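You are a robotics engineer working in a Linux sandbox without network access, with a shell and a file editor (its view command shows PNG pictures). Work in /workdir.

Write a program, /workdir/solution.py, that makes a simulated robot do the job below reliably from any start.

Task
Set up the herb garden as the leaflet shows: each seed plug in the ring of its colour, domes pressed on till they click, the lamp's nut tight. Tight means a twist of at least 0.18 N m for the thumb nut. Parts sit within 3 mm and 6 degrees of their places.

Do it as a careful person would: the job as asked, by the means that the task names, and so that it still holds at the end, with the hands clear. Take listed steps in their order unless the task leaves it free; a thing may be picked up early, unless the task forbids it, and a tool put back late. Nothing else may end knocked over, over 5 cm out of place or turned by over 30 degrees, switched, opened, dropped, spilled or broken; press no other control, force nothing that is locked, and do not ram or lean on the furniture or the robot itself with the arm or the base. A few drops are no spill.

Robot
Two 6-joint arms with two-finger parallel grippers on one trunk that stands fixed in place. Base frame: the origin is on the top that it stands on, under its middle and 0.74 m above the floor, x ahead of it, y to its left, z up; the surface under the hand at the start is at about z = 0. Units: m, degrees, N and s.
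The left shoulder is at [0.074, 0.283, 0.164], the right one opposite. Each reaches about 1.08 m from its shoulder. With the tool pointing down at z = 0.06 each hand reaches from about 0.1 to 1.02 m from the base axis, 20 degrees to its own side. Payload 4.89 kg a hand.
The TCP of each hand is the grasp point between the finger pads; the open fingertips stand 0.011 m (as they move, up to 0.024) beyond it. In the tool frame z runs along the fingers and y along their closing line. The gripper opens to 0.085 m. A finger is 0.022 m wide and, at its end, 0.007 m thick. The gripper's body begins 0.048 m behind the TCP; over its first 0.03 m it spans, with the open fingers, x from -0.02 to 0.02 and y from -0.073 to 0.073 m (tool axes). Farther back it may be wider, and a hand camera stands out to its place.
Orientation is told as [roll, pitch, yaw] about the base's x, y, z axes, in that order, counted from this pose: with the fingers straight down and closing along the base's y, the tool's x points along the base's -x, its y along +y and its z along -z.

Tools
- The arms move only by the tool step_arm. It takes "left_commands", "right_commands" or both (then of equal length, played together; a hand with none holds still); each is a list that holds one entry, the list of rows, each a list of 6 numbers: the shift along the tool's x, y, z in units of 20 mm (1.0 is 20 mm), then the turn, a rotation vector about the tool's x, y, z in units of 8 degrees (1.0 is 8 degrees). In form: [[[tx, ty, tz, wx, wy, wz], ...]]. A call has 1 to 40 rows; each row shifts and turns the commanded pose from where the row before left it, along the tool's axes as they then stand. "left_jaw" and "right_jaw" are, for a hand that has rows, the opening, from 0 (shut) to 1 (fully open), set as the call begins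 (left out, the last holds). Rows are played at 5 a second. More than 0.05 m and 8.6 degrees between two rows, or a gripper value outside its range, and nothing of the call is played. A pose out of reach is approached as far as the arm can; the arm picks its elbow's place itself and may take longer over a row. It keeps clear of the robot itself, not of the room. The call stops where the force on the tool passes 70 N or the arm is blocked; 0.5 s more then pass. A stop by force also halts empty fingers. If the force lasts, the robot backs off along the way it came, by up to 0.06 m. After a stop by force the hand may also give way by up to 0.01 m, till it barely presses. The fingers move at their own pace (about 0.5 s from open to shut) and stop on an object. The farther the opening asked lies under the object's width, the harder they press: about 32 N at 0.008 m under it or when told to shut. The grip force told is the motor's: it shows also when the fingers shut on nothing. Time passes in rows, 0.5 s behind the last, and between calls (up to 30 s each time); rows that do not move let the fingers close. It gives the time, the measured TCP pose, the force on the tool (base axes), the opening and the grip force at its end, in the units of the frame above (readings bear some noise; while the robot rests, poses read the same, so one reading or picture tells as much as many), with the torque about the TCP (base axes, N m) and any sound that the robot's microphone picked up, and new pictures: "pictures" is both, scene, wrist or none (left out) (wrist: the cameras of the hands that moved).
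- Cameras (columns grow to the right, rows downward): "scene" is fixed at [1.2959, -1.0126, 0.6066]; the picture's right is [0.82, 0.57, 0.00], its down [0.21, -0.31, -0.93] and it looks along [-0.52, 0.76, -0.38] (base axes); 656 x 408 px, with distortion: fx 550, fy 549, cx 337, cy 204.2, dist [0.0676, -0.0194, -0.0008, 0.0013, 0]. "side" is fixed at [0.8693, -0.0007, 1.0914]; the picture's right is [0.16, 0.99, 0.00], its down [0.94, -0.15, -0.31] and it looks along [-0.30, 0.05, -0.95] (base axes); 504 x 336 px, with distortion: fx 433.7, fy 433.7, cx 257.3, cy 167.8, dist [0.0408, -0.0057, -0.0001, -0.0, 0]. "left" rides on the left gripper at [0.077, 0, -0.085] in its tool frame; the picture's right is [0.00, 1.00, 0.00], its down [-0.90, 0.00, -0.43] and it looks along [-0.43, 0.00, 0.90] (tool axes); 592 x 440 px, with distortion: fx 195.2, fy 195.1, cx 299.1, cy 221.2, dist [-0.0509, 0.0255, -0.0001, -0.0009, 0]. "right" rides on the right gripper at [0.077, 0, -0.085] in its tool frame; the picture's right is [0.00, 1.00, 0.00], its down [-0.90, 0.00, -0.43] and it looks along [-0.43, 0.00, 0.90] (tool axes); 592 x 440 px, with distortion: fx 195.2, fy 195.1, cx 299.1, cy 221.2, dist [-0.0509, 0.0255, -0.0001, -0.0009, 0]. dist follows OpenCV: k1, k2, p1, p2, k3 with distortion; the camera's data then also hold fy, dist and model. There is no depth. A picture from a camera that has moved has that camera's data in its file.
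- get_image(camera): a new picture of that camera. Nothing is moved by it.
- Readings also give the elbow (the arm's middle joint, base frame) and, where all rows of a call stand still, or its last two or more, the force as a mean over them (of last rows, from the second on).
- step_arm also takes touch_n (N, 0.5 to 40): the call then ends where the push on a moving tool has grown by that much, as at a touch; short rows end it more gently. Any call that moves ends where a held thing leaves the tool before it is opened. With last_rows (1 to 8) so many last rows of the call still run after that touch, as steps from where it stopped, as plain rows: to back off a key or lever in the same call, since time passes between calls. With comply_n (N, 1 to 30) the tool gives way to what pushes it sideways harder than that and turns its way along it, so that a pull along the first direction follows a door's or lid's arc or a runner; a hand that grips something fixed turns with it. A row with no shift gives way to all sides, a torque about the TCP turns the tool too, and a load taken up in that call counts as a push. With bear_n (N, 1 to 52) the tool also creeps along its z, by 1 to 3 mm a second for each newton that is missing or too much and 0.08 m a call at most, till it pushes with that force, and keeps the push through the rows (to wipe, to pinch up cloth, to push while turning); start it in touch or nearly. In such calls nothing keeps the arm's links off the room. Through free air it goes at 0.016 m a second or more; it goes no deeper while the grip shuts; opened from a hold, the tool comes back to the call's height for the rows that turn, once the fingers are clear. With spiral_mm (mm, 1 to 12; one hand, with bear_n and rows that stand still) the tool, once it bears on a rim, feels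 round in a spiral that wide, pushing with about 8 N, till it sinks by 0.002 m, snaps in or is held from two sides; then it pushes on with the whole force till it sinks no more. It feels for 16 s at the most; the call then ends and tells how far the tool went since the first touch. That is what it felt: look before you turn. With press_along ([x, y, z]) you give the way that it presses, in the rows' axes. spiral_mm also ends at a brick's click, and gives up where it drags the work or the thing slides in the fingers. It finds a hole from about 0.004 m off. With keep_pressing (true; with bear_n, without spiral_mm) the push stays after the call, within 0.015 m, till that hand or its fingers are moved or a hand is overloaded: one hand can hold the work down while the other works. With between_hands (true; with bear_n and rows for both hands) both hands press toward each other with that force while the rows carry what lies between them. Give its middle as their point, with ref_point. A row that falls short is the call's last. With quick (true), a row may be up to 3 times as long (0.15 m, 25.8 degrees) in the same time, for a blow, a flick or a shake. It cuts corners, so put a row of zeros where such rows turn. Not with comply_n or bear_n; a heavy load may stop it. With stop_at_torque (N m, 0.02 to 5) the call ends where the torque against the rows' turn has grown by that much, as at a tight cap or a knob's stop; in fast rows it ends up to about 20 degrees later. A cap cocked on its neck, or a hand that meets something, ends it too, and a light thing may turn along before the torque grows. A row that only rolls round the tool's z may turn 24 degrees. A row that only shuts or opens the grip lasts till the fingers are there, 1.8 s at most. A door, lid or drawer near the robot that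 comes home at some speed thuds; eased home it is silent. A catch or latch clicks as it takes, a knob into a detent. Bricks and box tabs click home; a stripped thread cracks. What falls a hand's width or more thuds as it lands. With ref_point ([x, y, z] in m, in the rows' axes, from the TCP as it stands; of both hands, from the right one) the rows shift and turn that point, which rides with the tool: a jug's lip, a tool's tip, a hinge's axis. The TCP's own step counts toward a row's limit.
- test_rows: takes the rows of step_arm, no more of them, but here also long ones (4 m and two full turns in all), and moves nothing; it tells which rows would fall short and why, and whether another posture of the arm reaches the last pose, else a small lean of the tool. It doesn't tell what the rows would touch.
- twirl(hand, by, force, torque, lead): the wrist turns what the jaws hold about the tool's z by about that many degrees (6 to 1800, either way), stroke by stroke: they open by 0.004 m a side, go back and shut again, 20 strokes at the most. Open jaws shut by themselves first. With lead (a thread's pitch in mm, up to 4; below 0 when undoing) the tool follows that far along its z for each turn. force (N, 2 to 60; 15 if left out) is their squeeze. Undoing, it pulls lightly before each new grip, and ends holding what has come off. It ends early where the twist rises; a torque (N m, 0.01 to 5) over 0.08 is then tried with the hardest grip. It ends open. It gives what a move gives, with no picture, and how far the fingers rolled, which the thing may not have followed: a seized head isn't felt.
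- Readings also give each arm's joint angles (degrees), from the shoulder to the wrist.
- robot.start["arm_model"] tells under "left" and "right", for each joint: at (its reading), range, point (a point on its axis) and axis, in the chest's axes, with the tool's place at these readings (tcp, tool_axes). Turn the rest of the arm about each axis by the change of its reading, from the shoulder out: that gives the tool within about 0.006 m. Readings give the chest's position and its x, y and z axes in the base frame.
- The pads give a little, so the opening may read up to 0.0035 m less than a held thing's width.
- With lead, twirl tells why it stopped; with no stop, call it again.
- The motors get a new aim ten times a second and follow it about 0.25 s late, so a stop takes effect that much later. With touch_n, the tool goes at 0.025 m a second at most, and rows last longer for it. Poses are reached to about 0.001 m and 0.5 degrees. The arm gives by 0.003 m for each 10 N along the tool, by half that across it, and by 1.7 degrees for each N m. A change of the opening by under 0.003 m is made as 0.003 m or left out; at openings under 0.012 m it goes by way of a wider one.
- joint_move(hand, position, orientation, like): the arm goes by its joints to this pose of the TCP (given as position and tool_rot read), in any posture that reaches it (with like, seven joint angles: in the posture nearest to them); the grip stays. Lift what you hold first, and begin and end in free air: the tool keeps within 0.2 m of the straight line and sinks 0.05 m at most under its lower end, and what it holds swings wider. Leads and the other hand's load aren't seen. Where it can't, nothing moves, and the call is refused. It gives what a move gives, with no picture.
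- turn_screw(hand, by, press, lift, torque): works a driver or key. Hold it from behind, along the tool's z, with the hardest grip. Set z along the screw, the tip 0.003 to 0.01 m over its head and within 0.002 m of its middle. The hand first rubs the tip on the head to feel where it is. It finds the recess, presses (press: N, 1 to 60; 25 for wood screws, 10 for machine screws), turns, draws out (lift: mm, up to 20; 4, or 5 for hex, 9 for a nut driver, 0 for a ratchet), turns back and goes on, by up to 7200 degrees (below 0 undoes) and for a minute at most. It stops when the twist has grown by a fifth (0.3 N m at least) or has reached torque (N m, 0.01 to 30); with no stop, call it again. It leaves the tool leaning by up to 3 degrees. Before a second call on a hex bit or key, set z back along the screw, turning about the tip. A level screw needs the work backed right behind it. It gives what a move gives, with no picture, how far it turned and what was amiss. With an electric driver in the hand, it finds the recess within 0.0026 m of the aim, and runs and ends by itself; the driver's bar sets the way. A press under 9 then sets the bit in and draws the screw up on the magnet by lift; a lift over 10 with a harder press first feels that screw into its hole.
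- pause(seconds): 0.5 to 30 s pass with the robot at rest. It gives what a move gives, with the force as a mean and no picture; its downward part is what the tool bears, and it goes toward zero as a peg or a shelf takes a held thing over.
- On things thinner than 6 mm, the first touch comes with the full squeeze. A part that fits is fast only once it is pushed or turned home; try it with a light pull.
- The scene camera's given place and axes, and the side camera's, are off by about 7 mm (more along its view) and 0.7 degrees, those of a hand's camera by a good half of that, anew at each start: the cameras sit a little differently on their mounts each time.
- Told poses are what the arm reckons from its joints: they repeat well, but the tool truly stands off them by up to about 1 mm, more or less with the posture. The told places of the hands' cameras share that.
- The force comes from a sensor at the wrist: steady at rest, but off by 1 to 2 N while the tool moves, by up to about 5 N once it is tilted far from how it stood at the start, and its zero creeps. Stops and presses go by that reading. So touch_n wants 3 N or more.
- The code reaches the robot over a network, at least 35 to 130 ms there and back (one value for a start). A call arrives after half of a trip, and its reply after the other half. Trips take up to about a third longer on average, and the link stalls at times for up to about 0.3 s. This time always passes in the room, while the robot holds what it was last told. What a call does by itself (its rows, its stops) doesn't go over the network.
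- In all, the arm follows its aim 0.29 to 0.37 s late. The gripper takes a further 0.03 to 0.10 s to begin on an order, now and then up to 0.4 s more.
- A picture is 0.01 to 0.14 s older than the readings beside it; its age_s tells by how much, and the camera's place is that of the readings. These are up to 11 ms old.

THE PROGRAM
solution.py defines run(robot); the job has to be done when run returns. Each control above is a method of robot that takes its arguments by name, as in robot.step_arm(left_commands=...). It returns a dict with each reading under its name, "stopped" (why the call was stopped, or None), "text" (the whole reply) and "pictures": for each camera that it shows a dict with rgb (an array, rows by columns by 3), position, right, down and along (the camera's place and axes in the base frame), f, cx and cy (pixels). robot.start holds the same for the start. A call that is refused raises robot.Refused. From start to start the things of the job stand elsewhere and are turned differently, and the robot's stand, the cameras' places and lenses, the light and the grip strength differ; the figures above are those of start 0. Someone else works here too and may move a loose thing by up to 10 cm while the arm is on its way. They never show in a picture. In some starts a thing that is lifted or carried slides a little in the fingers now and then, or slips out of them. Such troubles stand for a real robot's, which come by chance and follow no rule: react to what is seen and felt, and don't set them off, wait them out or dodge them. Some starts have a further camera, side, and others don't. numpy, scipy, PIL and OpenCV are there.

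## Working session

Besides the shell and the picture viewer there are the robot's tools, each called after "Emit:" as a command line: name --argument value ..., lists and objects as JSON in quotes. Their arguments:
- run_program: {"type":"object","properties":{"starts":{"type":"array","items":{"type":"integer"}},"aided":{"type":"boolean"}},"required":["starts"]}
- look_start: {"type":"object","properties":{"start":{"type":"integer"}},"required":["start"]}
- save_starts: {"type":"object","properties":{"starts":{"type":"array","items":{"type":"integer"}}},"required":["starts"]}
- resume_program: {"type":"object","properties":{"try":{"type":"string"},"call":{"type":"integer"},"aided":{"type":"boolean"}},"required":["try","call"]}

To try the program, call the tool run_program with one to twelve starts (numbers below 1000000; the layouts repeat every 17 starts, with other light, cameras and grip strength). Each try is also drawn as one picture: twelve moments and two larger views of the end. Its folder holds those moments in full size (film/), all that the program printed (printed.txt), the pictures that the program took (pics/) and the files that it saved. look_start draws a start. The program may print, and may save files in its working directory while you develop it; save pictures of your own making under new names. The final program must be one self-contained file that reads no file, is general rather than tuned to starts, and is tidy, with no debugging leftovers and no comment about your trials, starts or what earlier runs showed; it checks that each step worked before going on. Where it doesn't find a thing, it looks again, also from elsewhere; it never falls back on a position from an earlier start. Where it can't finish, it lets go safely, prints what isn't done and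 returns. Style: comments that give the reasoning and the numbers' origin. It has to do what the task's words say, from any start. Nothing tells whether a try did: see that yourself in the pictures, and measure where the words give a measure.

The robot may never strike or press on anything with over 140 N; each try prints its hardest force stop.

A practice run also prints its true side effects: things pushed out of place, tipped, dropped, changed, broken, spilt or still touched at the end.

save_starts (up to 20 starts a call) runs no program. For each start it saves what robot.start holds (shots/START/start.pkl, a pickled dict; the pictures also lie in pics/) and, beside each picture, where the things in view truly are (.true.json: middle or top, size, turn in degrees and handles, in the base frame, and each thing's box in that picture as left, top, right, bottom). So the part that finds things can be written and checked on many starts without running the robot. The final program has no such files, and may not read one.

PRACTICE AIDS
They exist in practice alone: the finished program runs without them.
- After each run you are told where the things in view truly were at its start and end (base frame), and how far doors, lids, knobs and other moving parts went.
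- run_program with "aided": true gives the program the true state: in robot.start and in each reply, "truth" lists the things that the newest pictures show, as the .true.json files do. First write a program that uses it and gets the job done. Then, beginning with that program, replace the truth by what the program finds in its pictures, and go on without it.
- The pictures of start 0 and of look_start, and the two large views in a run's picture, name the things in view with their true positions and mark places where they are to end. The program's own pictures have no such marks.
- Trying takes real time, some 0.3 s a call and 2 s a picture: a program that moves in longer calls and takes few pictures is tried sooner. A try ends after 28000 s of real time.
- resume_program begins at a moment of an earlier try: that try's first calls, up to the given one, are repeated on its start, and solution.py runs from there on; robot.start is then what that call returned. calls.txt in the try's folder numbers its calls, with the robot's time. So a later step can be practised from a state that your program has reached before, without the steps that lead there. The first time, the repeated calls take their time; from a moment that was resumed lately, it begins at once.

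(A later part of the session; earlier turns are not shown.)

```bash
cd /workdir; wc -l src/*.py; cat build.sh; cat src/1_shapes.py
```

```text
  343 src/1_shapes.py
  402 src/2_vision.py
  191 src/3_arm.py
  131 src/4_plan.py
  588 src/5_task.py
 1655 total
#!/bin/bash
# usage: build.sh [final | extra dev lines]
cd /workdir; cat src/[0-9]_*.py > solution.py
if [ "$1" != final ]; then cat dev/tail.py >> solution.py; echo "$1" >> solution.py; fi
python3 -m py_compile solution.py && wc -l solution.py
"""Set up the herb garden as its leaflet shows.

The leaflet's order is: deck on the tank, baskets in the rings, plugs in the
baskets, domes on the baskets, post in its socket, lamp on the post, thumb nut.

Every part is a small model made of convex pieces. The hand cameras find a part
by its colour and measure it by fitting the model's outline to the edges in the
picture. The fits of the kit leave about half a millimetre, much less than the
cameras are off on their mounts, so each camera is first calibrated on the tank.

Lengths are in metres and angles in degrees, but for the kit's own measures,
which are in millimetres. A pose is a 4 x 4 matrix in the robot's base frame.
"""

import functools
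import itertools
from dataclasses import dataclass, replace

import cv2
import numpy as np
from scipy.spatial import ConvexHull
from scipy.spatial.distance import cdist
from scipy.spatial.transform import Rotation

MM = 0.001
X, Y, Z = np.eye(3)


# ---------------------------------------------------------------- geometry

def unit(vectors):
    return vectors / (np.linalg.norm(vectors, axis=-1, keepdims=True) + 1e-12)


def frame(place=(0, 0, 0), axes=np.eye(3)):
    pose = np.eye(4)
    pose[:3, :3], pose[:3, 3] = axes, place
    return pose


def turn(axis, degrees):
    return frame(axes=cv2.Rodrigues(axis * np.radians(degrees))[0])


def shifted(pose, shift):
    return frame(shift) @ pose


def carry(pose, points):
    """Points given in a frame, as they lie in the frame that the pose is told in."""
    return points @ pose[:3, :3].T + pose[:3, 3]


def relative(base, pose):
    return np.linalg.solve(base, pose)


def turn_of(pose):
    """The pose's turn as a rotation vector in degrees."""
    return Rotation.from_matrix(pose[:3, :3]).as_rotvec(degrees=True)


def twist(amounts, pivot, axes=np.eye(3)):
    """The motion by three shifts along the axes and three turns (rad) about them at the pivot."""
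    spin = cv2.Rodrigues(axes @ amounts[3:])[0]
    return frame(pivot + axes @ amounts[:3] - spin @ pivot, spin)


def angle(a, b):
    return np.degrees(np.arccos(np.clip(unit(a) @ unit(b), -1, 1)))


def heading(pose):
    return np.degrees(np.arctan2(pose[1, 0], pose[0, 0]))


def upright(pose, height):
    return frame((*pose[:2, 3], height)) @ turn(Z, heading(pose))


# ------------------------------------------------------------------ models

def lathe(*profile, x=0.0, y=0.0):
    """Corners of a round body, from (radius, height) pairs in millimetres."""
    around = np.linspace(0, 2 * np.pi, 32, endpoint=False)
    # A polygon of 32 sides lies 0.3 % inside its circle on average.
    ring = 1.003 * np.c_[np.cos(around), np.sin(around), 0 * around]
    return MM * np.vstack([r * ring + (x, y, z) for r, z in profile])


def block(xs, ys, zs, corner=0.0):
    """Corners of a box given in millimetres, its upright edges rounded by `corner`."""
    rim = [(x - np.sign(np.cos(a)) * corner + corner * np.cos(a),
            y - np.sign(np.sin(a)) * corner + corner * np.sin(a))
           for a in np.radians(np.arange(9, 360, 18))
           for x, y in [(xs[int(np.cos(a) > 0)], ys[int(np.sin(a) > 0)])]]
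    return MM * np.unique([(x, y, z) for x, y in rim for z in zs], axis=0)


class Solid:
    """A convex body. Its outline shows where `colour` ends (None: any edge may be it)."""

    facing = None
    side = 1

    def __init__(self, points, colour=None, drawn=True):
        self.points, self.colour, self.drawn = points, colour, drawn
        self.planes = np.unique(ConvexHull(points).equations.round(6), axis=0)
        self.middle = (points.min(0) + points.max(0)) / 2
        self.radius = np.linalg.norm(points - self.middle, axis=1).max()


class Face:
    """A flat convex patch on a part. With side -1 it is a hole in `colour`."""

    drawn = True

    def __init__(self, points, colour=None, facing=Z, side=1):
        self.points, self.colour, self.facing, self.side = points, colour, facing, side


def white_box(xs, ys, zs, ways=(Z,)):
    """White plastic shows its colour only on the face that is up, so each face stands alone."""
    points = block(xs, ys, zs)
    faces = [Face(points[np.isclose(points @ way, (points @ way).max())], "white", way)
             for way in ways]
    return [Solid(points, "white", drawn=False), *faces]


@dataclass(eq=False)
class Kind:
    """What a part looks like, how it can lie and how it is handled (millimetres, degrees)."""

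    name: str
    colour: str
    pieces: list
    rests: tuple = ((X, 0),)        # the turns from upright in which it can lie
    spins: tuple = (0,)             # turns about its z that leave it the same
    grip: tuple = (0, 0, 0)         # the middle of the band that the pads take
    closings: tuple = ()            # (way, width) in which the pads may close on it
    reach: float = 0.0              # how far the fingertips go beyond the grip
    leans: tuple = (0,)             # of the tool against its z; above 0 the camera is uppermost
    entry: float = 0.0              # height over its seat at which it can first touch
    play: float = 0.0               # it is home if it stops no higher than this over its seat
    wobble: float = 0.3             # how far it can lean in its seat
    squeeze: float = 85.0           # the jaws are told to close so far under its width
    socket: "Kind" = None           # the tight hole that it goes into, if it has one

    def __post_init__(self):
        self.solids = [piece for piece in self.pieces if isinstance(piece, Solid)]
        self.centres = np.array([solid.middle for solid in self.solids])
        self.radii = np.array([solid.radius for solid in self.solids])
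        self.points = np.vstack([solid.points for solid in self.solids])
        self.middle = (self.points.min(0) + self.points.max(0)) / 2
        self.radius = np.linalg.norm(self.points - self.middle, axis=1).max()
        self.round = self.spins is ANY_SPIN


ANY_SPIN = tuple(range(0, 360, 15))
RING_PITCH, RING_Y = 80, 6
RINGS = {"green": -RING_PITCH, "purple": 0, "orange": RING_PITCH}
SOCKET_Y = 66.3


def all_round(width):
    return tuple((turn(Z, spin)[:3, 0], width) for spin in ANY_SPIN)


# All measures are the kit's own. A part's origin is at its foot; x runs along
# the row of rings, and y points to the back, where the post's socket is.
SOCKET = Kind("socket", "shade", [
    Solid(block((-15, 15), (55, 77.5), (0, 74)), "tank", drawn=False),
    Face(block((-11.4, 11.4), (SOCKET_Y - 7.4, SOCKET_Y + 7.4), (73.7,)), "shade"),
])

# Its foot is lost in its own shadow, so only the rims are drawn.
TANK = Kind("tank", "tank", [
    Solid(block((-130, 130), (-55, 55), (0, 75), 15.5), "tank", drawn=False),
    Face(block((-130, 130), (-55, 55), (75,), 15.5), "tank"),
    Face(block((-125.9, 125.9), (-50.9, 50.9), (75,), 11.4)),
    Face(block((-15, 15), (55, 77.5), (74,)), "tank"),
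    *SOCKET.pieces,
])

# The pads can take the deck only by its middle ring: the plate is wider than the jaws open.
DECK = Kind("deck", "white", [
    Solid(block((-125, 125), (-50, 50), (0, 7), 8), drawn=False),
    Solid(block((-130, 130), (-55, 55), (7, 11), 12), "white", drawn=False),
    Face(block((-130, 130), (-55, 55), (11,), 12), "white"),
    *[piece for colour, x in RINGS.items() for piece in (
        Solid(lathe((27, 11), (27, 21), x=x, y=RING_Y), colour),
        Face(lathe((21.5, 21), x=x, y=RING_Y), colour, side=-1))],
], grip=(0, RING_Y, 17), closings=all_round(54), reach=5.2, leans=(0, 12, 22), entry=7, play=2.5)

# The fingertips meet the ring 5 mm before the flange does, and sooner if it has slid.
# Its cone guides it the rest of the way.
BASKET = Kind("basket", "dark", [
    Solid(lathe((15, 0), (20.5, 45)), "dark"),
    Solid(lathe((25.8, 45), (25.8, 54)), "dark"),
    Solid(lathe((21, 54), (21, 60)), "dark"),
], rests=((X, 0), (X, 77), (X, 180)), spins=ANY_SPIN, grip=(0, 0, 49.5), closings=all_round(52),
    reach=9.5, leans=(0, 15, 28, 40, -35), entry=45, play=13)

# Plants are spoilt by a hard grip: 5 mm under the width gives 18 N instead of 32.
PLUGS = {colour: Kind(f"{colour} plug", colour, [
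    Solid(lathe((11.5, 0), (13, 11))),
    Solid(lathe((13.5, 11), (17.6, 46), (17.6, 70)), colour),
    Face(lathe((9, 70)), colour, side=-1),
], rests=((X, 0), (X, 83), (X, 180)), spins=ANY_SPIN, grip=(0, 0, 63), closings=all_round(35.2),
    reach=7, leans=(0, 15, 28, -40), entry=55, play=11, squeeze=5) for colour in RINGS}

DOME = Kind("dome", "clear", [
    Solid(lathe((23.2, 0), (23.8, 30), (21.5, 33.2), (8, 35.7)), "clear"),
], rests=((X, 0), (X, 90), (X, 180)), spins=ANY_SPIN, grip=(0, 0, 20), closings=all_round(48),
    reach=8.5, leans=(0, 15, 28, 40, -45), entry=20, play=6.5)

# It lies flat and has to stand. Taken aslant, the tool leans 60 degrees to pick
# it and 30 to set it, and the post's upper end passes beside the palm.
POST = Kind("post", "white", [
    *white_box((-10.8, 10.8), (-6.9, 6.9), (0, 205), (X, Y, Z, -X, -Y, -Z)),
    Solid(lathe((2.7, 205), (2.7, 227)), "metal"),
], rests=((X, 90), (Y, 90)), spins=(0, 180), grip=(0, 0, 141),
    closings=((X, 22), (-X, 22), (Y, 14), (-Y, 14)), reach=13, leans=(-30, -42, -54),
    entry=50, play=4, wobble=1, socket=SOCKET)

# Its origin is under the hole for the post's stud. It droops till the nut is tight.
LAMP = Kind("lamp", "white", [
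    *white_box((-109.5, 109.5), (-77.2, -42.2), (12, 26.8)),
    *white_box((-15.5, 15.5), (-42.2, 15.2), (16, 23.8)),
    Solid(block((-15.5, 15.5), (-11.4, 11.4), (0, 16)), drawn=False),
    Face(lathe((3.4, 23.8)), "white", side=-1),
], grip=(0, -28.2, 20), closings=((X, 30.8), (-X, 30.8)), reach=11, leans=(0, 15),
    entry=38, play=3, wobble=4)

# Started on the stud it stands 6 mm over its seat, which is six turns of the thread.
NUT = Kind("nut", "dark", [
    Solid(lathe((8, 0), (8, 4)), drawn=False),
    Solid(lathe((14.6, 4), (14.6, 16)), "dark"),
], rests=((X, 0), (X, 90)), spins=ANY_SPIN, grip=(0, 0, 10), closings=all_round(29),
    reach=6, leans=(0, -45), entry=14, play=9)

# An A3 sheet leaning back by 30 degrees, on a plate with two gussets. Its origin is
# under its lower edge. The points lie close, since the arms' room is measured to them.
SHEET = MM * np.array([(x, 148.5 * up, 7 + 257 * up) for x in np.linspace(-210, 210, 22)
                       for up in np.linspace(0, 1, 12)])
STAND = MM * np.array([(x, 183 - 63 * up, 213 * up) for x in (-127, 127)
                       for up in np.linspace(0, 1, 12)])
LEAFLET = Kind("leaflet", "paper", [
    Solid(np.vstack([SHEET, STAND, block((-210, 210), (0, 193), (0,))]), "paper", drawn=False),
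    Face(SHEET[[0, 11, -12, -1]], "paper", unit(np.array([0, -257, 148.5]))),
])

# The leaflet's steps: the part's name and kind, what takes it, and its seat in that one's frame.
STEPS = [
    ("deck", DECK, "tank", (0, 0, 68)),
    *[(f"{colour} basket", BASKET, "deck", (x, RING_Y, -24)) for colour, x in RINGS.items()],
    *[(f"{colour} plug", PLUGS[colour], f"{colour} basket", (0, 0, 4)) for colour in RINGS],
    *[(f"{colour} dome", DOME, f"{colour} basket", (0, 0, 54)) for colour in RINGS],
    ("post", POST, "tank", (0, SOCKET_Y, 25)),
    ("lamp", LAMP, "post", (0, 0, 189)),
    # The drooping lamp pulls its hole forward of the stud by their play.
    ("thumb nut", NUT, "lamp", (0, 0.7, 24)),
]

# How many there are of each kind. Large things come first, so that once found
# they can be left out of the search for small ones of like colour.
KIT = {DECK: 1, LAMP: 1, POST: 1, BASKET: 3, **dict.fromkeys(PLUGS.values(), 1), NUT: 1, DOME: 3}


@dataclass(eq=False)
class Thing:
    kind: Kind
    pose: np.ndarray
    sure: float = 1.0   # how well the pictures bore it out when it was found

    @property
    def middle(self):
        return carry(self.pose, self.kind.middle)

    @property
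    def points(self):
        return carry(self.pose, self.kind.points)

    @property
    def foot(self):
        return self.points[:, 2].min()

    @property
    def top(self):
        return self.points[:, 2].max()

    @property
    def tilt(self):
        return angle(self.pose[:3, 2], Z)

    def solids(self):
        return [(solid, self.pose) for solid in self.kind.solids]


def gap(first, second, far=0.03):
    """How far apart two things are at least, up to `far`; below 0 they may overlap.

    Two convex bodies are as far apart as their shadows on any line: tried are
    their faces' normals and the lines across the axes of both.
    """
    there = relative(first.pose, second.pose)
    ours, theirs = first.kind.solids, second.kind.solids
    apart = cdist(first.kind.centres, carry(there, second.kind.centres))
    close = np.argwhere(apart - first.kind.radii[:, None] - second.kind.radii < far)
    for i, j in close:
        across = np.cross(np.eye(3)[:, None], there[:3, :3].T).reshape(-1, 3)
        across = unit(across[np.linalg.norm(across, axis=1) > 0.01])
        lines = np.vstack([ours[i].planes[:, :3], -theirs[j].planes[:, :3] @ there[:3, :3].T,
                           across, -across]).T
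        far = min(far, ((carry(there, theirs[j].points) @ lines).min(0)
                        - (ours[i].points @ lines).max(0)).max())
    return far


def fingertip(opening):
    """How far the tips stand beyond the TCP: they swing on 57.5 mm links, from 11 mm when open."""
    return np.sqrt(0.0575 ** 2 - (opening / 2 - 0.0055) ** 2) - 0.033


def hand(tool, opening):
    return Thing(gripper(round(opening / MM)), tool)


@functools.cache
def gripper(millimetres):
    """The hand at this opening, in the tool's frame: palm, body, camera, pads and knuckles."""
    half, tip = millimetres / 2, fingertip(millimetres * MM) / MM
    pieces = [Solid(block((-22, 22), (-38, 38), (-100, -54))),
              Solid(lathe((40, -100), (40, -200))),
              Solid(block((-56, -25), (-22, 22), (-120, -84))),
              Solid(block((64, 106), (-16, 16), (-120, -80)))]
    pad = [(11, half, tip), (11, half + 7, tip), (11, half, tip - 38), (11, half + 11, tip - 38)]
    knuckle = [(19.5, half + 2, tip - 44), (19.5, half + 14, tip - 38), (19.5, half + 31, tip - 52),
               (19.5, 62, -94), (19.5, 5, -88)]
    for outline, side in itertools.product((pad, knuckle), (1, -1)):
        pieces.append(Solid(MM * np.array([(s * x, side * y, z) for x, y, z in outline
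                                           for s in (1, -1)])))
    return Kind("hand", None, pieces)
```

```bash
cd /workdir; cat src/2_vision.py
```

```text
# ------------------------------------------------------------------ vision

def ramp(values, start, end):
    return np.clip((values - start) / (end - start), 0, 1)


def colour_maps(rgb):
    """How much each pixel looks like each of the kit's colours, from 0 to 1.

    The table's wood fills much of every picture, so it serves as the white
    balance and the light meter. After that white plastic is neutral, and hue is
    told by u = log(green / red) and v = log(blue / green): wood (-0.16, -0.27),
    tank (0.25, -0.2), green (0.4, -0.75), purple (-0.3, 0.45), dome on wood (0.03, -0.13).
    """
    pixels = cv2.GaussianBlur(rgb.astype(np.float32), (0, 0), 0.7) + 4
    r, g, b = pixels[::3, ::3].reshape(-1, 3).T
    wood = (abs(np.log(g / r) + 0.17) < 0.12) & (abs(np.log(b / g) + 0.28) < 0.11) & (g > 70)
    usual = np.array([1.17, 1.0, 0.76])
    level = np.median(np.c_[r, g, b][wood], axis=0) if wood.mean() > 0.02 else 170 * usual
    r, g, b = cv2.split(pixels * (usual / level).astype(np.float32))
    u, v = np.log(g / r), np.log(b / g)
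    green = ramp(u - v, 0.5, 0.85) * ramp(u, 0.0, 0.15)
    tank = ramp(u, 0.04, 0.15) * (1 - ramp(u - v, 0.7, 1.0))
    top, low = np.maximum(np.maximum(r, g), b), np.minimum(np.minimum(r, g), b)
    plain = ramp(u - v, 0.35, 0.2) * ramp(v - u, 0.3, 0.15) * ramp(g, 0.5, 0.8)
    return {
        "green": green,
        "tank": tank,
        "purple": ramp(v - u, 0.1, 0.45),
        # Wood grows redder in the shade; orange is redder still at any brightness.
        "orange": ramp(0.44 * g - u - v, 0.98, 1.1) * ramp(u, -0.15, -0.25) * ramp(g, 0.25, 0.35),
        "white": ramp(v, -0.17, -0.06) * plain,
        "paper": ramp(v, -0.24, -0.16) * ramp(u, -0.14, -0.08) * plain,
        # Shadow on wood keeps the wood's hue; black plastic is neutral.
        "dark": ramp(top + 1.5 * (top - low), 0.95, 0.7) * (1 - tank * ramp(g, 0.15, 0.3))
        * np.maximum(ramp(v, -0.32, -0.2), ramp(g, 0.22, 0.15)),
        "shade": ramp(g, 0.55, 0.15),
        "metal": ramp(v, -0.26, -0.15) * ramp(u, 0.15, 0.05),
        "clear": ramp(u, -0.12, -0.02) * ramp(u, 0.25, 0.15) * ramp(g, 0.4, 0.7),
    }


def sample(image, pixels):
    pixels = pixels.astype(np.float32)
    return cv2.remap(image, pixels[..., 0], pixels[..., 1], cv2.INTER_LINEAR)


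class Camera:
    """How a hand camera sits on its tool: as told at the start, and as calibrated."""

    def __init__(self, picture, tool):
        axes = Rotation.from_matrix(np.c_[picture["right"], picture["down"], picture["along"]])
        self.told = self.mount = relative(tool, frame(picture["position"], axes.as_matrix()))


class View:
    """One picture of a hand camera, with the hand and its load as they stood in it."""

    def __init__(self, picture, camera, tool, opening, load=None):
        self.picture, self.camera, self.f = picture, camera, picture["f"]
        self.hand, self.load = hand(tool, opening), load and replace(load)
        self.size = np.array(picture["rgb"].shape[1::-1])
        self.lab = cv2.cvtColor(picture["rgb"].astype(np.float32) / 255, cv2.COLOR_RGB2Lab)
        self.maps = colour_maps(picture["rgb"])

    @property
    def pose(self):
        return self.hand.pose @ self.camera.mount

    @property
    def eye(self):
        return self.pose[:3, 3]

    def project(self, points):
        """Pixels of these points by OpenCV's lens model; far off for points out of sight."""
        picture, local = self.picture, (points - self.eye) @ self.pose[:3, :3]
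        x, y = (local[..., i] / np.maximum(local[..., 2], 1e-4) for i in (0, 1))
        k1, k2, p1, p2, k3 = picture.get("dist", np.zeros(5))
        r2 = np.minimum(x * x + y * y, 4.5)     # the model holds only as far as the corners
        radial = 1 + r2 * (k1 + r2 * (k2 + r2 * k3))
        tilt = 2 * (p1 * y + p2 * x).clip(-0.05, 0.05)
        return np.stack([self.f * (x * (radial + tilt) + p2 * r2) + picture["cx"],
                         picture.get("fy", self.f) * (y * (radial + tilt) + p1 * r2) + picture["cy"]],
                        axis=-1).clip(-1e4, 1e4)

    def shows(self, points, border=5):
        pixels = self.project(points)
        return ((pixels > border) & (pixels < self.size - border)).all(-1)

    def first_hit(self, points, solids, margin=0.0):
        """Along the rays through these points: the distance to the nearest solid and its colour."""
        eye = self.eye
        rays = unit(points - eye)
        nearest, colours = np.full(len(rays), np.inf), np.full(len(rays), None)
        for solid, pose in solids:
            middle = carry(pose, solid.middle) - eye
            near = np.flatnonzero(middle @ middle - (rays @ middle).clip(0) ** 2
                                  < (solid.radius + 2 * margin) ** 2)
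            normals = solid.planes[:, :3] @ pose[:3, :3].T
            outside = normals @ (eye - pose[:3, 3]) + solid.planes[:, 3] - margin
            if not len(near) or outside.max() < 0:      # the camera's own housing hides nothing
                continue
            slope = rays[near] @ normals.T
            cross = -outside / np.where(abs(slope) < 1e-9, 1e-9, slope)
            enter = np.where(slope < -1e-9, cross, 0).max(1)
            leave = np.where(slope < -1e-9, np.inf, cross).min(1)
            hit = (enter < leave) & (enter < nearest[near])
            nearest[near[hit]], colours[near[hit]] = enter[hit], solid.colour
        return nearest, colours


def silhouette(points, eye, step):
    """Points `step` radians apart round a convex body's outline, and the way out at each."""
    along = unit(points.mean(0) - eye)
    across = unit(np.cross(along, np.eye(3)[np.argmin(abs(along))]))
    depth = (points - eye) @ along
    if depth.min() < 0.005:
        return np.empty((0, 3)), np.empty((0, 3))
    flat = (points - eye) @ np.c_[across, np.cross(along, across)] / depth[:, None]
    order = cv2.convexHull(flat.astype(np.float32) * 1000, returnPoints=False).ravel()
    corners = points[np.r_[order, order[0]]]
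    way = np.r_[0, np.cumsum(np.linalg.norm(np.diff(unit(corners - eye), axis=0), axis=1))]
    count = max(12, int(way[-1] / step))
    at = np.interp((np.arange(count) + 0.5) * way[-1] / count, way, np.arange(len(way)))
    side = np.minimum(at.astype(int), len(order) - 1)
    edges = corners[side + 1] - corners[side]
    outline = corners[side] + (at - side)[:, None] * edges
    out = unit(np.cross(edges, outline - eye))
    return outline, out * np.sign(((outline - points.mean(0)) * out).sum(1))[:, None]


def contours(things, view, step):
    """For each piece that shows: it, its outline, the way out of its colour, and that colour."""
    eye = view.eye
    for thing in things:
        for piece in thing.kind.pieces:
            if not piece.drawn:
                continue
            points, colour = carry(thing.pose, piece.points), piece.colour
            if piece.facing is not None:
                facing = thing.pose[:3, :3] @ piece.facing
                if facing @ unit(eye - points.mean(0)) < 0.12:
                    continue
                if colour == "white" and facing[2] < 0.6:   # a side takes the table's tint
                    colour = None
            outline, out = silhouette(points, eye, step)
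            if len(outline):
                yield (piece, thing.pose), outline, out * piece.side, colour


def clear_contours(things, view, others):
    """The parts of the outlines that nothing hides and that stand against another colour."""
    solids = [s for thing in (*things, *others) if thing.kind is not DOME for s in thing.solids()]
    for (piece, pose), points, out, colour in contours(things, view, 2.5 / view.f):
        distance = np.linalg.norm(points - view.eye, axis=1)
        aside = out * (2 * distance / view.f)[:, None]
        rest = [(s, at) for s, at in solids if not (s is piece and at is pose)]
        inner, _ = view.first_hit(points - aside, rest)
        outer, behind = view.first_hit(points + aside, rest)
        fingers, _ = view.first_hit(points, view.hand.solids(), margin=1.5 * MM)
        # Rays two pixels aside meet the part's own faces a little nearer than the edge is.
        keep = np.minimum(inner, outer) > 0.975 * distance
        keep &= (fingers > distance) & view.shows(points)
        if colour is not None and piece.side > 0:
            keep &= behind != colour
        if keep.any():
            yield points[keep], out[keep], colour


def find_edges(view, points, out, colour, reach):
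    """How many pixels farther out the edge lies at each point, and how much it is to be believed.

    1 is an edge where the colour ends, 0.5 a clear one whose colour is lost to glare or shade.
    """
    size = (np.linalg.norm(points - view.eye, axis=1) / view.f)[:, None]
    start = view.project(points)
    across = view.project(points + size * out) - start
    along = view.project(points + size * np.cross(out, unit(points - view.eye))) - start
    steps = np.arange(-reach - 2, reach + 2.01, 1 / 3)
    lines = start[:, None] + steps[:, None] * across[:, None]
    profile = sum(sample(view.lab, lines + k * along[:, None]) for k in (-1, 0, 1)) / 3
    # Colour steps are taken over 4/3 pixel, the colour on either side 2 pixels off.
    change = np.linalg.norm(profile[:, 8:-4] - profile[:, 4:-8], axis=2)
    steps = steps[6:-6]
    fitting = np.ones_like(change)
    if colour is not None:
        like = sample(view.maps[colour], lines)
        fitting = (like[:, :-12] - 0.75 * like[:, 12:]).clip(0.01)
    peaks = np.zeros(change.shape, bool)
    peaks[:, 1:-1] = (change[:, 1:-1] >= change[:, :-2]) & (change[:, 1:-1] > change[:, 2:])
    worth = peaks * np.sqrt(change) * fitting * np.exp(-0.5 * (steps / reach) ** 2)
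    best = np.arange(len(points)), worth.argmax(1)
    weight = (change - 0.6 * change[best][:, None]).clip(0) * (abs(steps - steps[best[1], None]) < 1.4)
    # Grain makes steps of up to about 3 units of Lab.
    belief = np.where(fitting[best] > 0.15, change[best] > 3, 0.5 * (change[best] > 6)) * peaks[best]
    return (weight * steps).sum(1) / (weight.sum(1) + 1e-9), belief


def motion_rows(points, pull, pivot, axes):
    """Pixels that each edge point moves for each of the six amounts of twist()."""
    return np.c_[pull @ axes, np.cross(points - pivot, pull) @ axes]


def observe(things, view, others, reach):
    """Edge points, their pixels per metre outward, their offsets, and the belief in each."""
    rows = [(np.empty((0, 3)), np.empty((0, 3)), np.empty(0), np.empty(0))]
    for points, out, colour in clear_contours(things, view, others):
        pull = out * (view.f / np.linalg.norm(points - view.eye, axis=1))[:, None]
        rows.append((points, pull, *find_edges(view, points, out, colour, reach)))
    return [np.concatenate(column) for column in zip(*rows)]


def agreement(things, view, others):
    """The share of the outline that the picture bears out to a pixel; 0 if little of it shows.

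    Pieces, and the sides of a piece, count by the root of their length, since it
    is the small ones (stud, socket, a bar's ends) that tell what and where a thing
    is. An edge of no known colour says less than one with a colour.
    """
    borne_out = total = 0
    for points, out, colour in clear_contours(things, view, others):
        offsets, belief = find_edges(view, points, out, colour, 2)
        weight = np.sqrt(len(points)) * (1 if colour else 0.3)
        alike = (out @ out.T > 0.9).sum(1)
        borne_out += weight * np.average(belief * ramp(abs(offsets), 1.5, 0.9), weights=alike ** -0.5)
        total += weight
    return borne_out / max(total, 4)


def spread(shift, lift, tilt, spin):
    """How far a pose may be off: sideways and up in millimetres, tilt and spin in degrees."""
    return np.r_[MM * np.array([shift, shift, lift]), np.radians([tilt, tilt, spin])] + 1e-7


def fit(things, views, others, doubt, reaches=(6, 4, 2, 2), about=None, camera=None):
    """Move the things as one body till their outlines lie on the edges in all the views.

    `doubt` is how far off their pose may be, along and about the axes of the
    frame `about` (the base's axes at their middle if left out). With `camera`,
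    its mount is solved as well. Returns the agreement in the view where it is worst.
    """
    about = frame(things[0].middle) if about is None else about
    pivot, axes = about[:3, 3], about[:3, :3]
    # Mounts are off by some 5 mm and 0.5 degrees. Blur and bevels make a thing
    # look up to a pixel fatter or thinner, which must not be taken for nearer or farther.
    mount = spread(0, 0, 0, 0) if camera is None else spread(6, 6, 0.6, 0.6)
    doubt = np.r_[doubt, mount, np.full(len(views), 0.6)]
    total = np.zeros(len(doubt))
    for reach in reaches:
        rows, offsets = [], []
        for view, fatter in zip(views, np.eye(len(views))):
            points, pull, offset, belief = observe(things, view, others, reach)
            found = belief == 1
            rows.append(np.c_[motion_rows(points, pull, pivot, axes),
                              -motion_rows(points, pull, view.eye, view.pose[:3, :3]),
                              np.tile(fatter, (len(points), 1))][found] * doubt)
            offsets.append(offset[found])
        rows, offsets, step = np.vstack(rows), np.concatenate(offsets), np.zeros(len(doubt))
        # Neighbouring points err alike, so each counts as good to a pixel only.
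        for scale in (reach, reach / 2, reach / 4, reach / 5):
            weighted = rows.T / (1 + ((offsets - rows @ step) / scale) ** 2)
            step = np.linalg.solve(weighted @ rows + np.eye(len(doubt)), weighted @ offsets - total)
        total[:12] += step[:12]
        motion = twist((step * doubt)[:6], pivot, axes)
        pivot = carry(motion, pivot)
        for thing in things:
            thing.pose = motion @ thing.pose
        if camera is not None:
            camera.mount = camera.mount @ twist((step * doubt)[6:12], np.zeros(3))
    return min(agreement(things, view, others) for view in views)


def in_plain_sight(thing, view, others):
    """Whether the view shows enough of the thing, from steeply enough, to judge it by."""
    points = thing.points
    solids = [s for other in (view.hand, *others) if other.kind is not DOME for s in other.solids()]
    free = view.first_hit(points, solids)[0] > np.linalg.norm(points - view.eye, axis=1) - 3 * MM
    inside = view.shows(points)
    return inside.mean() > 0.8 and (inside & free).mean() > 0.55 and angle(
        view.eye - thing.middle, Z) < 52


class Plan:
    """A picture laid flat on a level plane, where a thing that slides keeps its looks."""

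    CELL = 2.5 * MM
    HALF = 0.55

    def __init__(self, view, height, others):
        self.view, self.height, self.others, self.maps = view, height, others, {}
        self.corner = view.eye[:2] - self.HALF
        steps = np.arange(0, 2 * self.HALF, self.CELL)
        x, y = np.meshgrid(self.corner[0] + steps, self.corner[1] + steps)
        self.points = np.dstack([x, y, np.full_like(x, height)])
        self.pixels = view.project(self.points)

    def map(self, colour):
        """That colour's map, less the hand and the known things that have the same colour."""
        if colour not in self.maps:
            alike = ("white", "paper", "clear") if colour in ("white", "clear") else (colour,)
            solids = self.view.hand.solids() + [s for thing in self.others for s in thing.solids()
                                                if s[0].colour in alike]
            coarse = self.points[1::3, 1::3]
            depth, _ = self.view.first_hit(coarse.reshape(-1, 3), solids, margin=4 * MM)
            free = np.isinf(depth).reshape(coarse.shape[:2]).astype(np.float32)
            self.maps[colour] = (sample(self.view.maps[colour], self.pixels)
                                 * cv2.resize(free, self.points.shape[:2]))
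        return self.maps[colour]

    def cells(self, points):
        """The cells in which these points show, and how much the plane magnifies them."""
        eye = self.view.eye
        scale = (eye[2] - self.height) / np.maximum(eye[2] - points[:, 2:], 0.02)
        return (eye[:2] + (points[:, :2] - eye[:2]) * scale - self.corner) / self.CELL, scale

    def blobs(self, kind, count):
        """Places where there is a patch of this kind's colour and about its size."""
        patch, size = self.map(kind.colour), kind.radius / self.CELL
        shrunk = cv2.resize(patch, None, fx=0.5, fy=0.5, interpolation=cv2.INTER_AREA)
        # The surround counts so much that the edge of a wide area, such as the floor, scores 0.
        standing_out = (cv2.GaussianBlur(shrunk, (0, 0), size / 10)
                        - 1.7 * cv2.GaussianBlur(shrunk, (0, 0), size / 2))
        places = self.points[::2, ::2]
        standing_out *= within_reach(places)
        for _ in range(count):
            row, column = np.unravel_index(standing_out.argmax(), standing_out.shape)
            if standing_out[row, column] < 0.06:
                return
            yield places[row, column, :2]
            cv2.circle(standing_out, (int(column), int(row)), int(size / 2) + 1, 0, -1)

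    def match(self, guesses, radius):
        """Slide each guess (a list of things) by up to `radius` to where its colours stand out most.

        Returns (contrast, shift) for each.
        """
        band = np.clip(guesses[0][0].kind.radius / 14, 3.5 * MM, 9 * MM)
        steps = np.arange(-radius, radius + 1e-6, max(0.8 * band, radius / 14))
        shifts = np.array([(x, y) for x in steps for y in steps if np.hypot(x, y) < 1.1 * radius])
        soft, results = {}, []
        for things in guesses:
            total, count = np.zeros(len(shifts)), 8
            step = 1.5 * band / np.linalg.norm(things[0].middle - self.view.eye)
            for _, points, out, colour in contours(things, self.view, step):
                if colour is None:
                    continue
                if colour not in soft:
                    soft[colour] = cv2.GaussianBlur(self.map(colour), (0, 0), 0.6 * band / self.CELL)
                for sign in (1, -1):
                    cells, scale = self.cells(points - sign * band * out)
                    total += sign * sample(soft[colour],
                                           cells + shifts[:, None] * scale / self.CELL).sum(1)
                count += len(points)
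            results.append((total.max() / count, np.r_[shifts[total.argmax()], 0]))
        return results


def within_reach(places):
    """The part of the table before the robot that the hands can work on from above."""
    return (places[..., 0] > 0.1) & (places[..., 0] < 0.85) & (abs(places[..., 1]) < 0.7)


def ways_to_lie(kind, rests, place, floor):
    """The kind at this place in these rests, in steps of turn that move its ends by 2 cm."""
    step = np.clip(np.degrees(0.02 / kind.radius), 8, 30)
    for axis, tilt in rests:
        spins = [0] if kind.round and tilt % 180 == 0 else np.arange(0, 360, step)
        for spin in spins:
            thing = Thing(kind, turn(Z, spin) @ turn(axis, tilt))
            thing.pose[:3, 3] = *(place - thing.middle[:2]), floor - thing.foot
            yield thing


def search(kind, view, others, floor, fallen=False):
    """Poses in which this kind fits the view when it lies at about that height, the surest first.

    A thing that has fallen may lie in any of its rests, and may turn up in
    several, as from afar it looks much the same either way up.
    """
    rests = kind.rests if fallen else kind.rests[:1]
    plan = Plan(view, next(ways_to_lie(kind, rests, np.zeros(2), floor)).middle[2], others)
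    found = []
    for place in plan.blobs(kind, 4 if kind.radius > 0.1 else 8):
        guesses = list(ways_to_lie(kind, rests, place, floor))
        matches = plan.match([[thing] for thing in guesses], max(0.7 * kind.radius, 0.02))
        ranked = sorted(zip(matches, guesses), key=lambda pair: -pair[0][0])
        tried = []
        for (contrast, shift), thing in ranked:
            if contrast < max(0.2, 0.65 * ranked[0][0][0]) or len(tried) == 5:
                break
            # The next step of turn leads to the same fit; other ways round deserve their own.
            axes = (2,) if kind.round else (0, 2)
            if any(all(angle(thing.pose[:3, i], pose[:3, i]) < 50 for i in axes) for pose in tried):
                continue
            tried.append(thing.pose)
            thing.pose = shifted(thing.pose, shift)
            sure = fit([thing], [view], others, spread(20, 4, 1, 15), reaches=(8, 6, 4, 2, 2))
            if sure > 0.6 and within_reach(thing.middle) and view.shows(thing.points).mean() > 0.6:
                found.append((sure + 0.3 * contrast, thing))
    return [thing for _, thing in sorted(found, key=lambda pair: -pair[0])]
```

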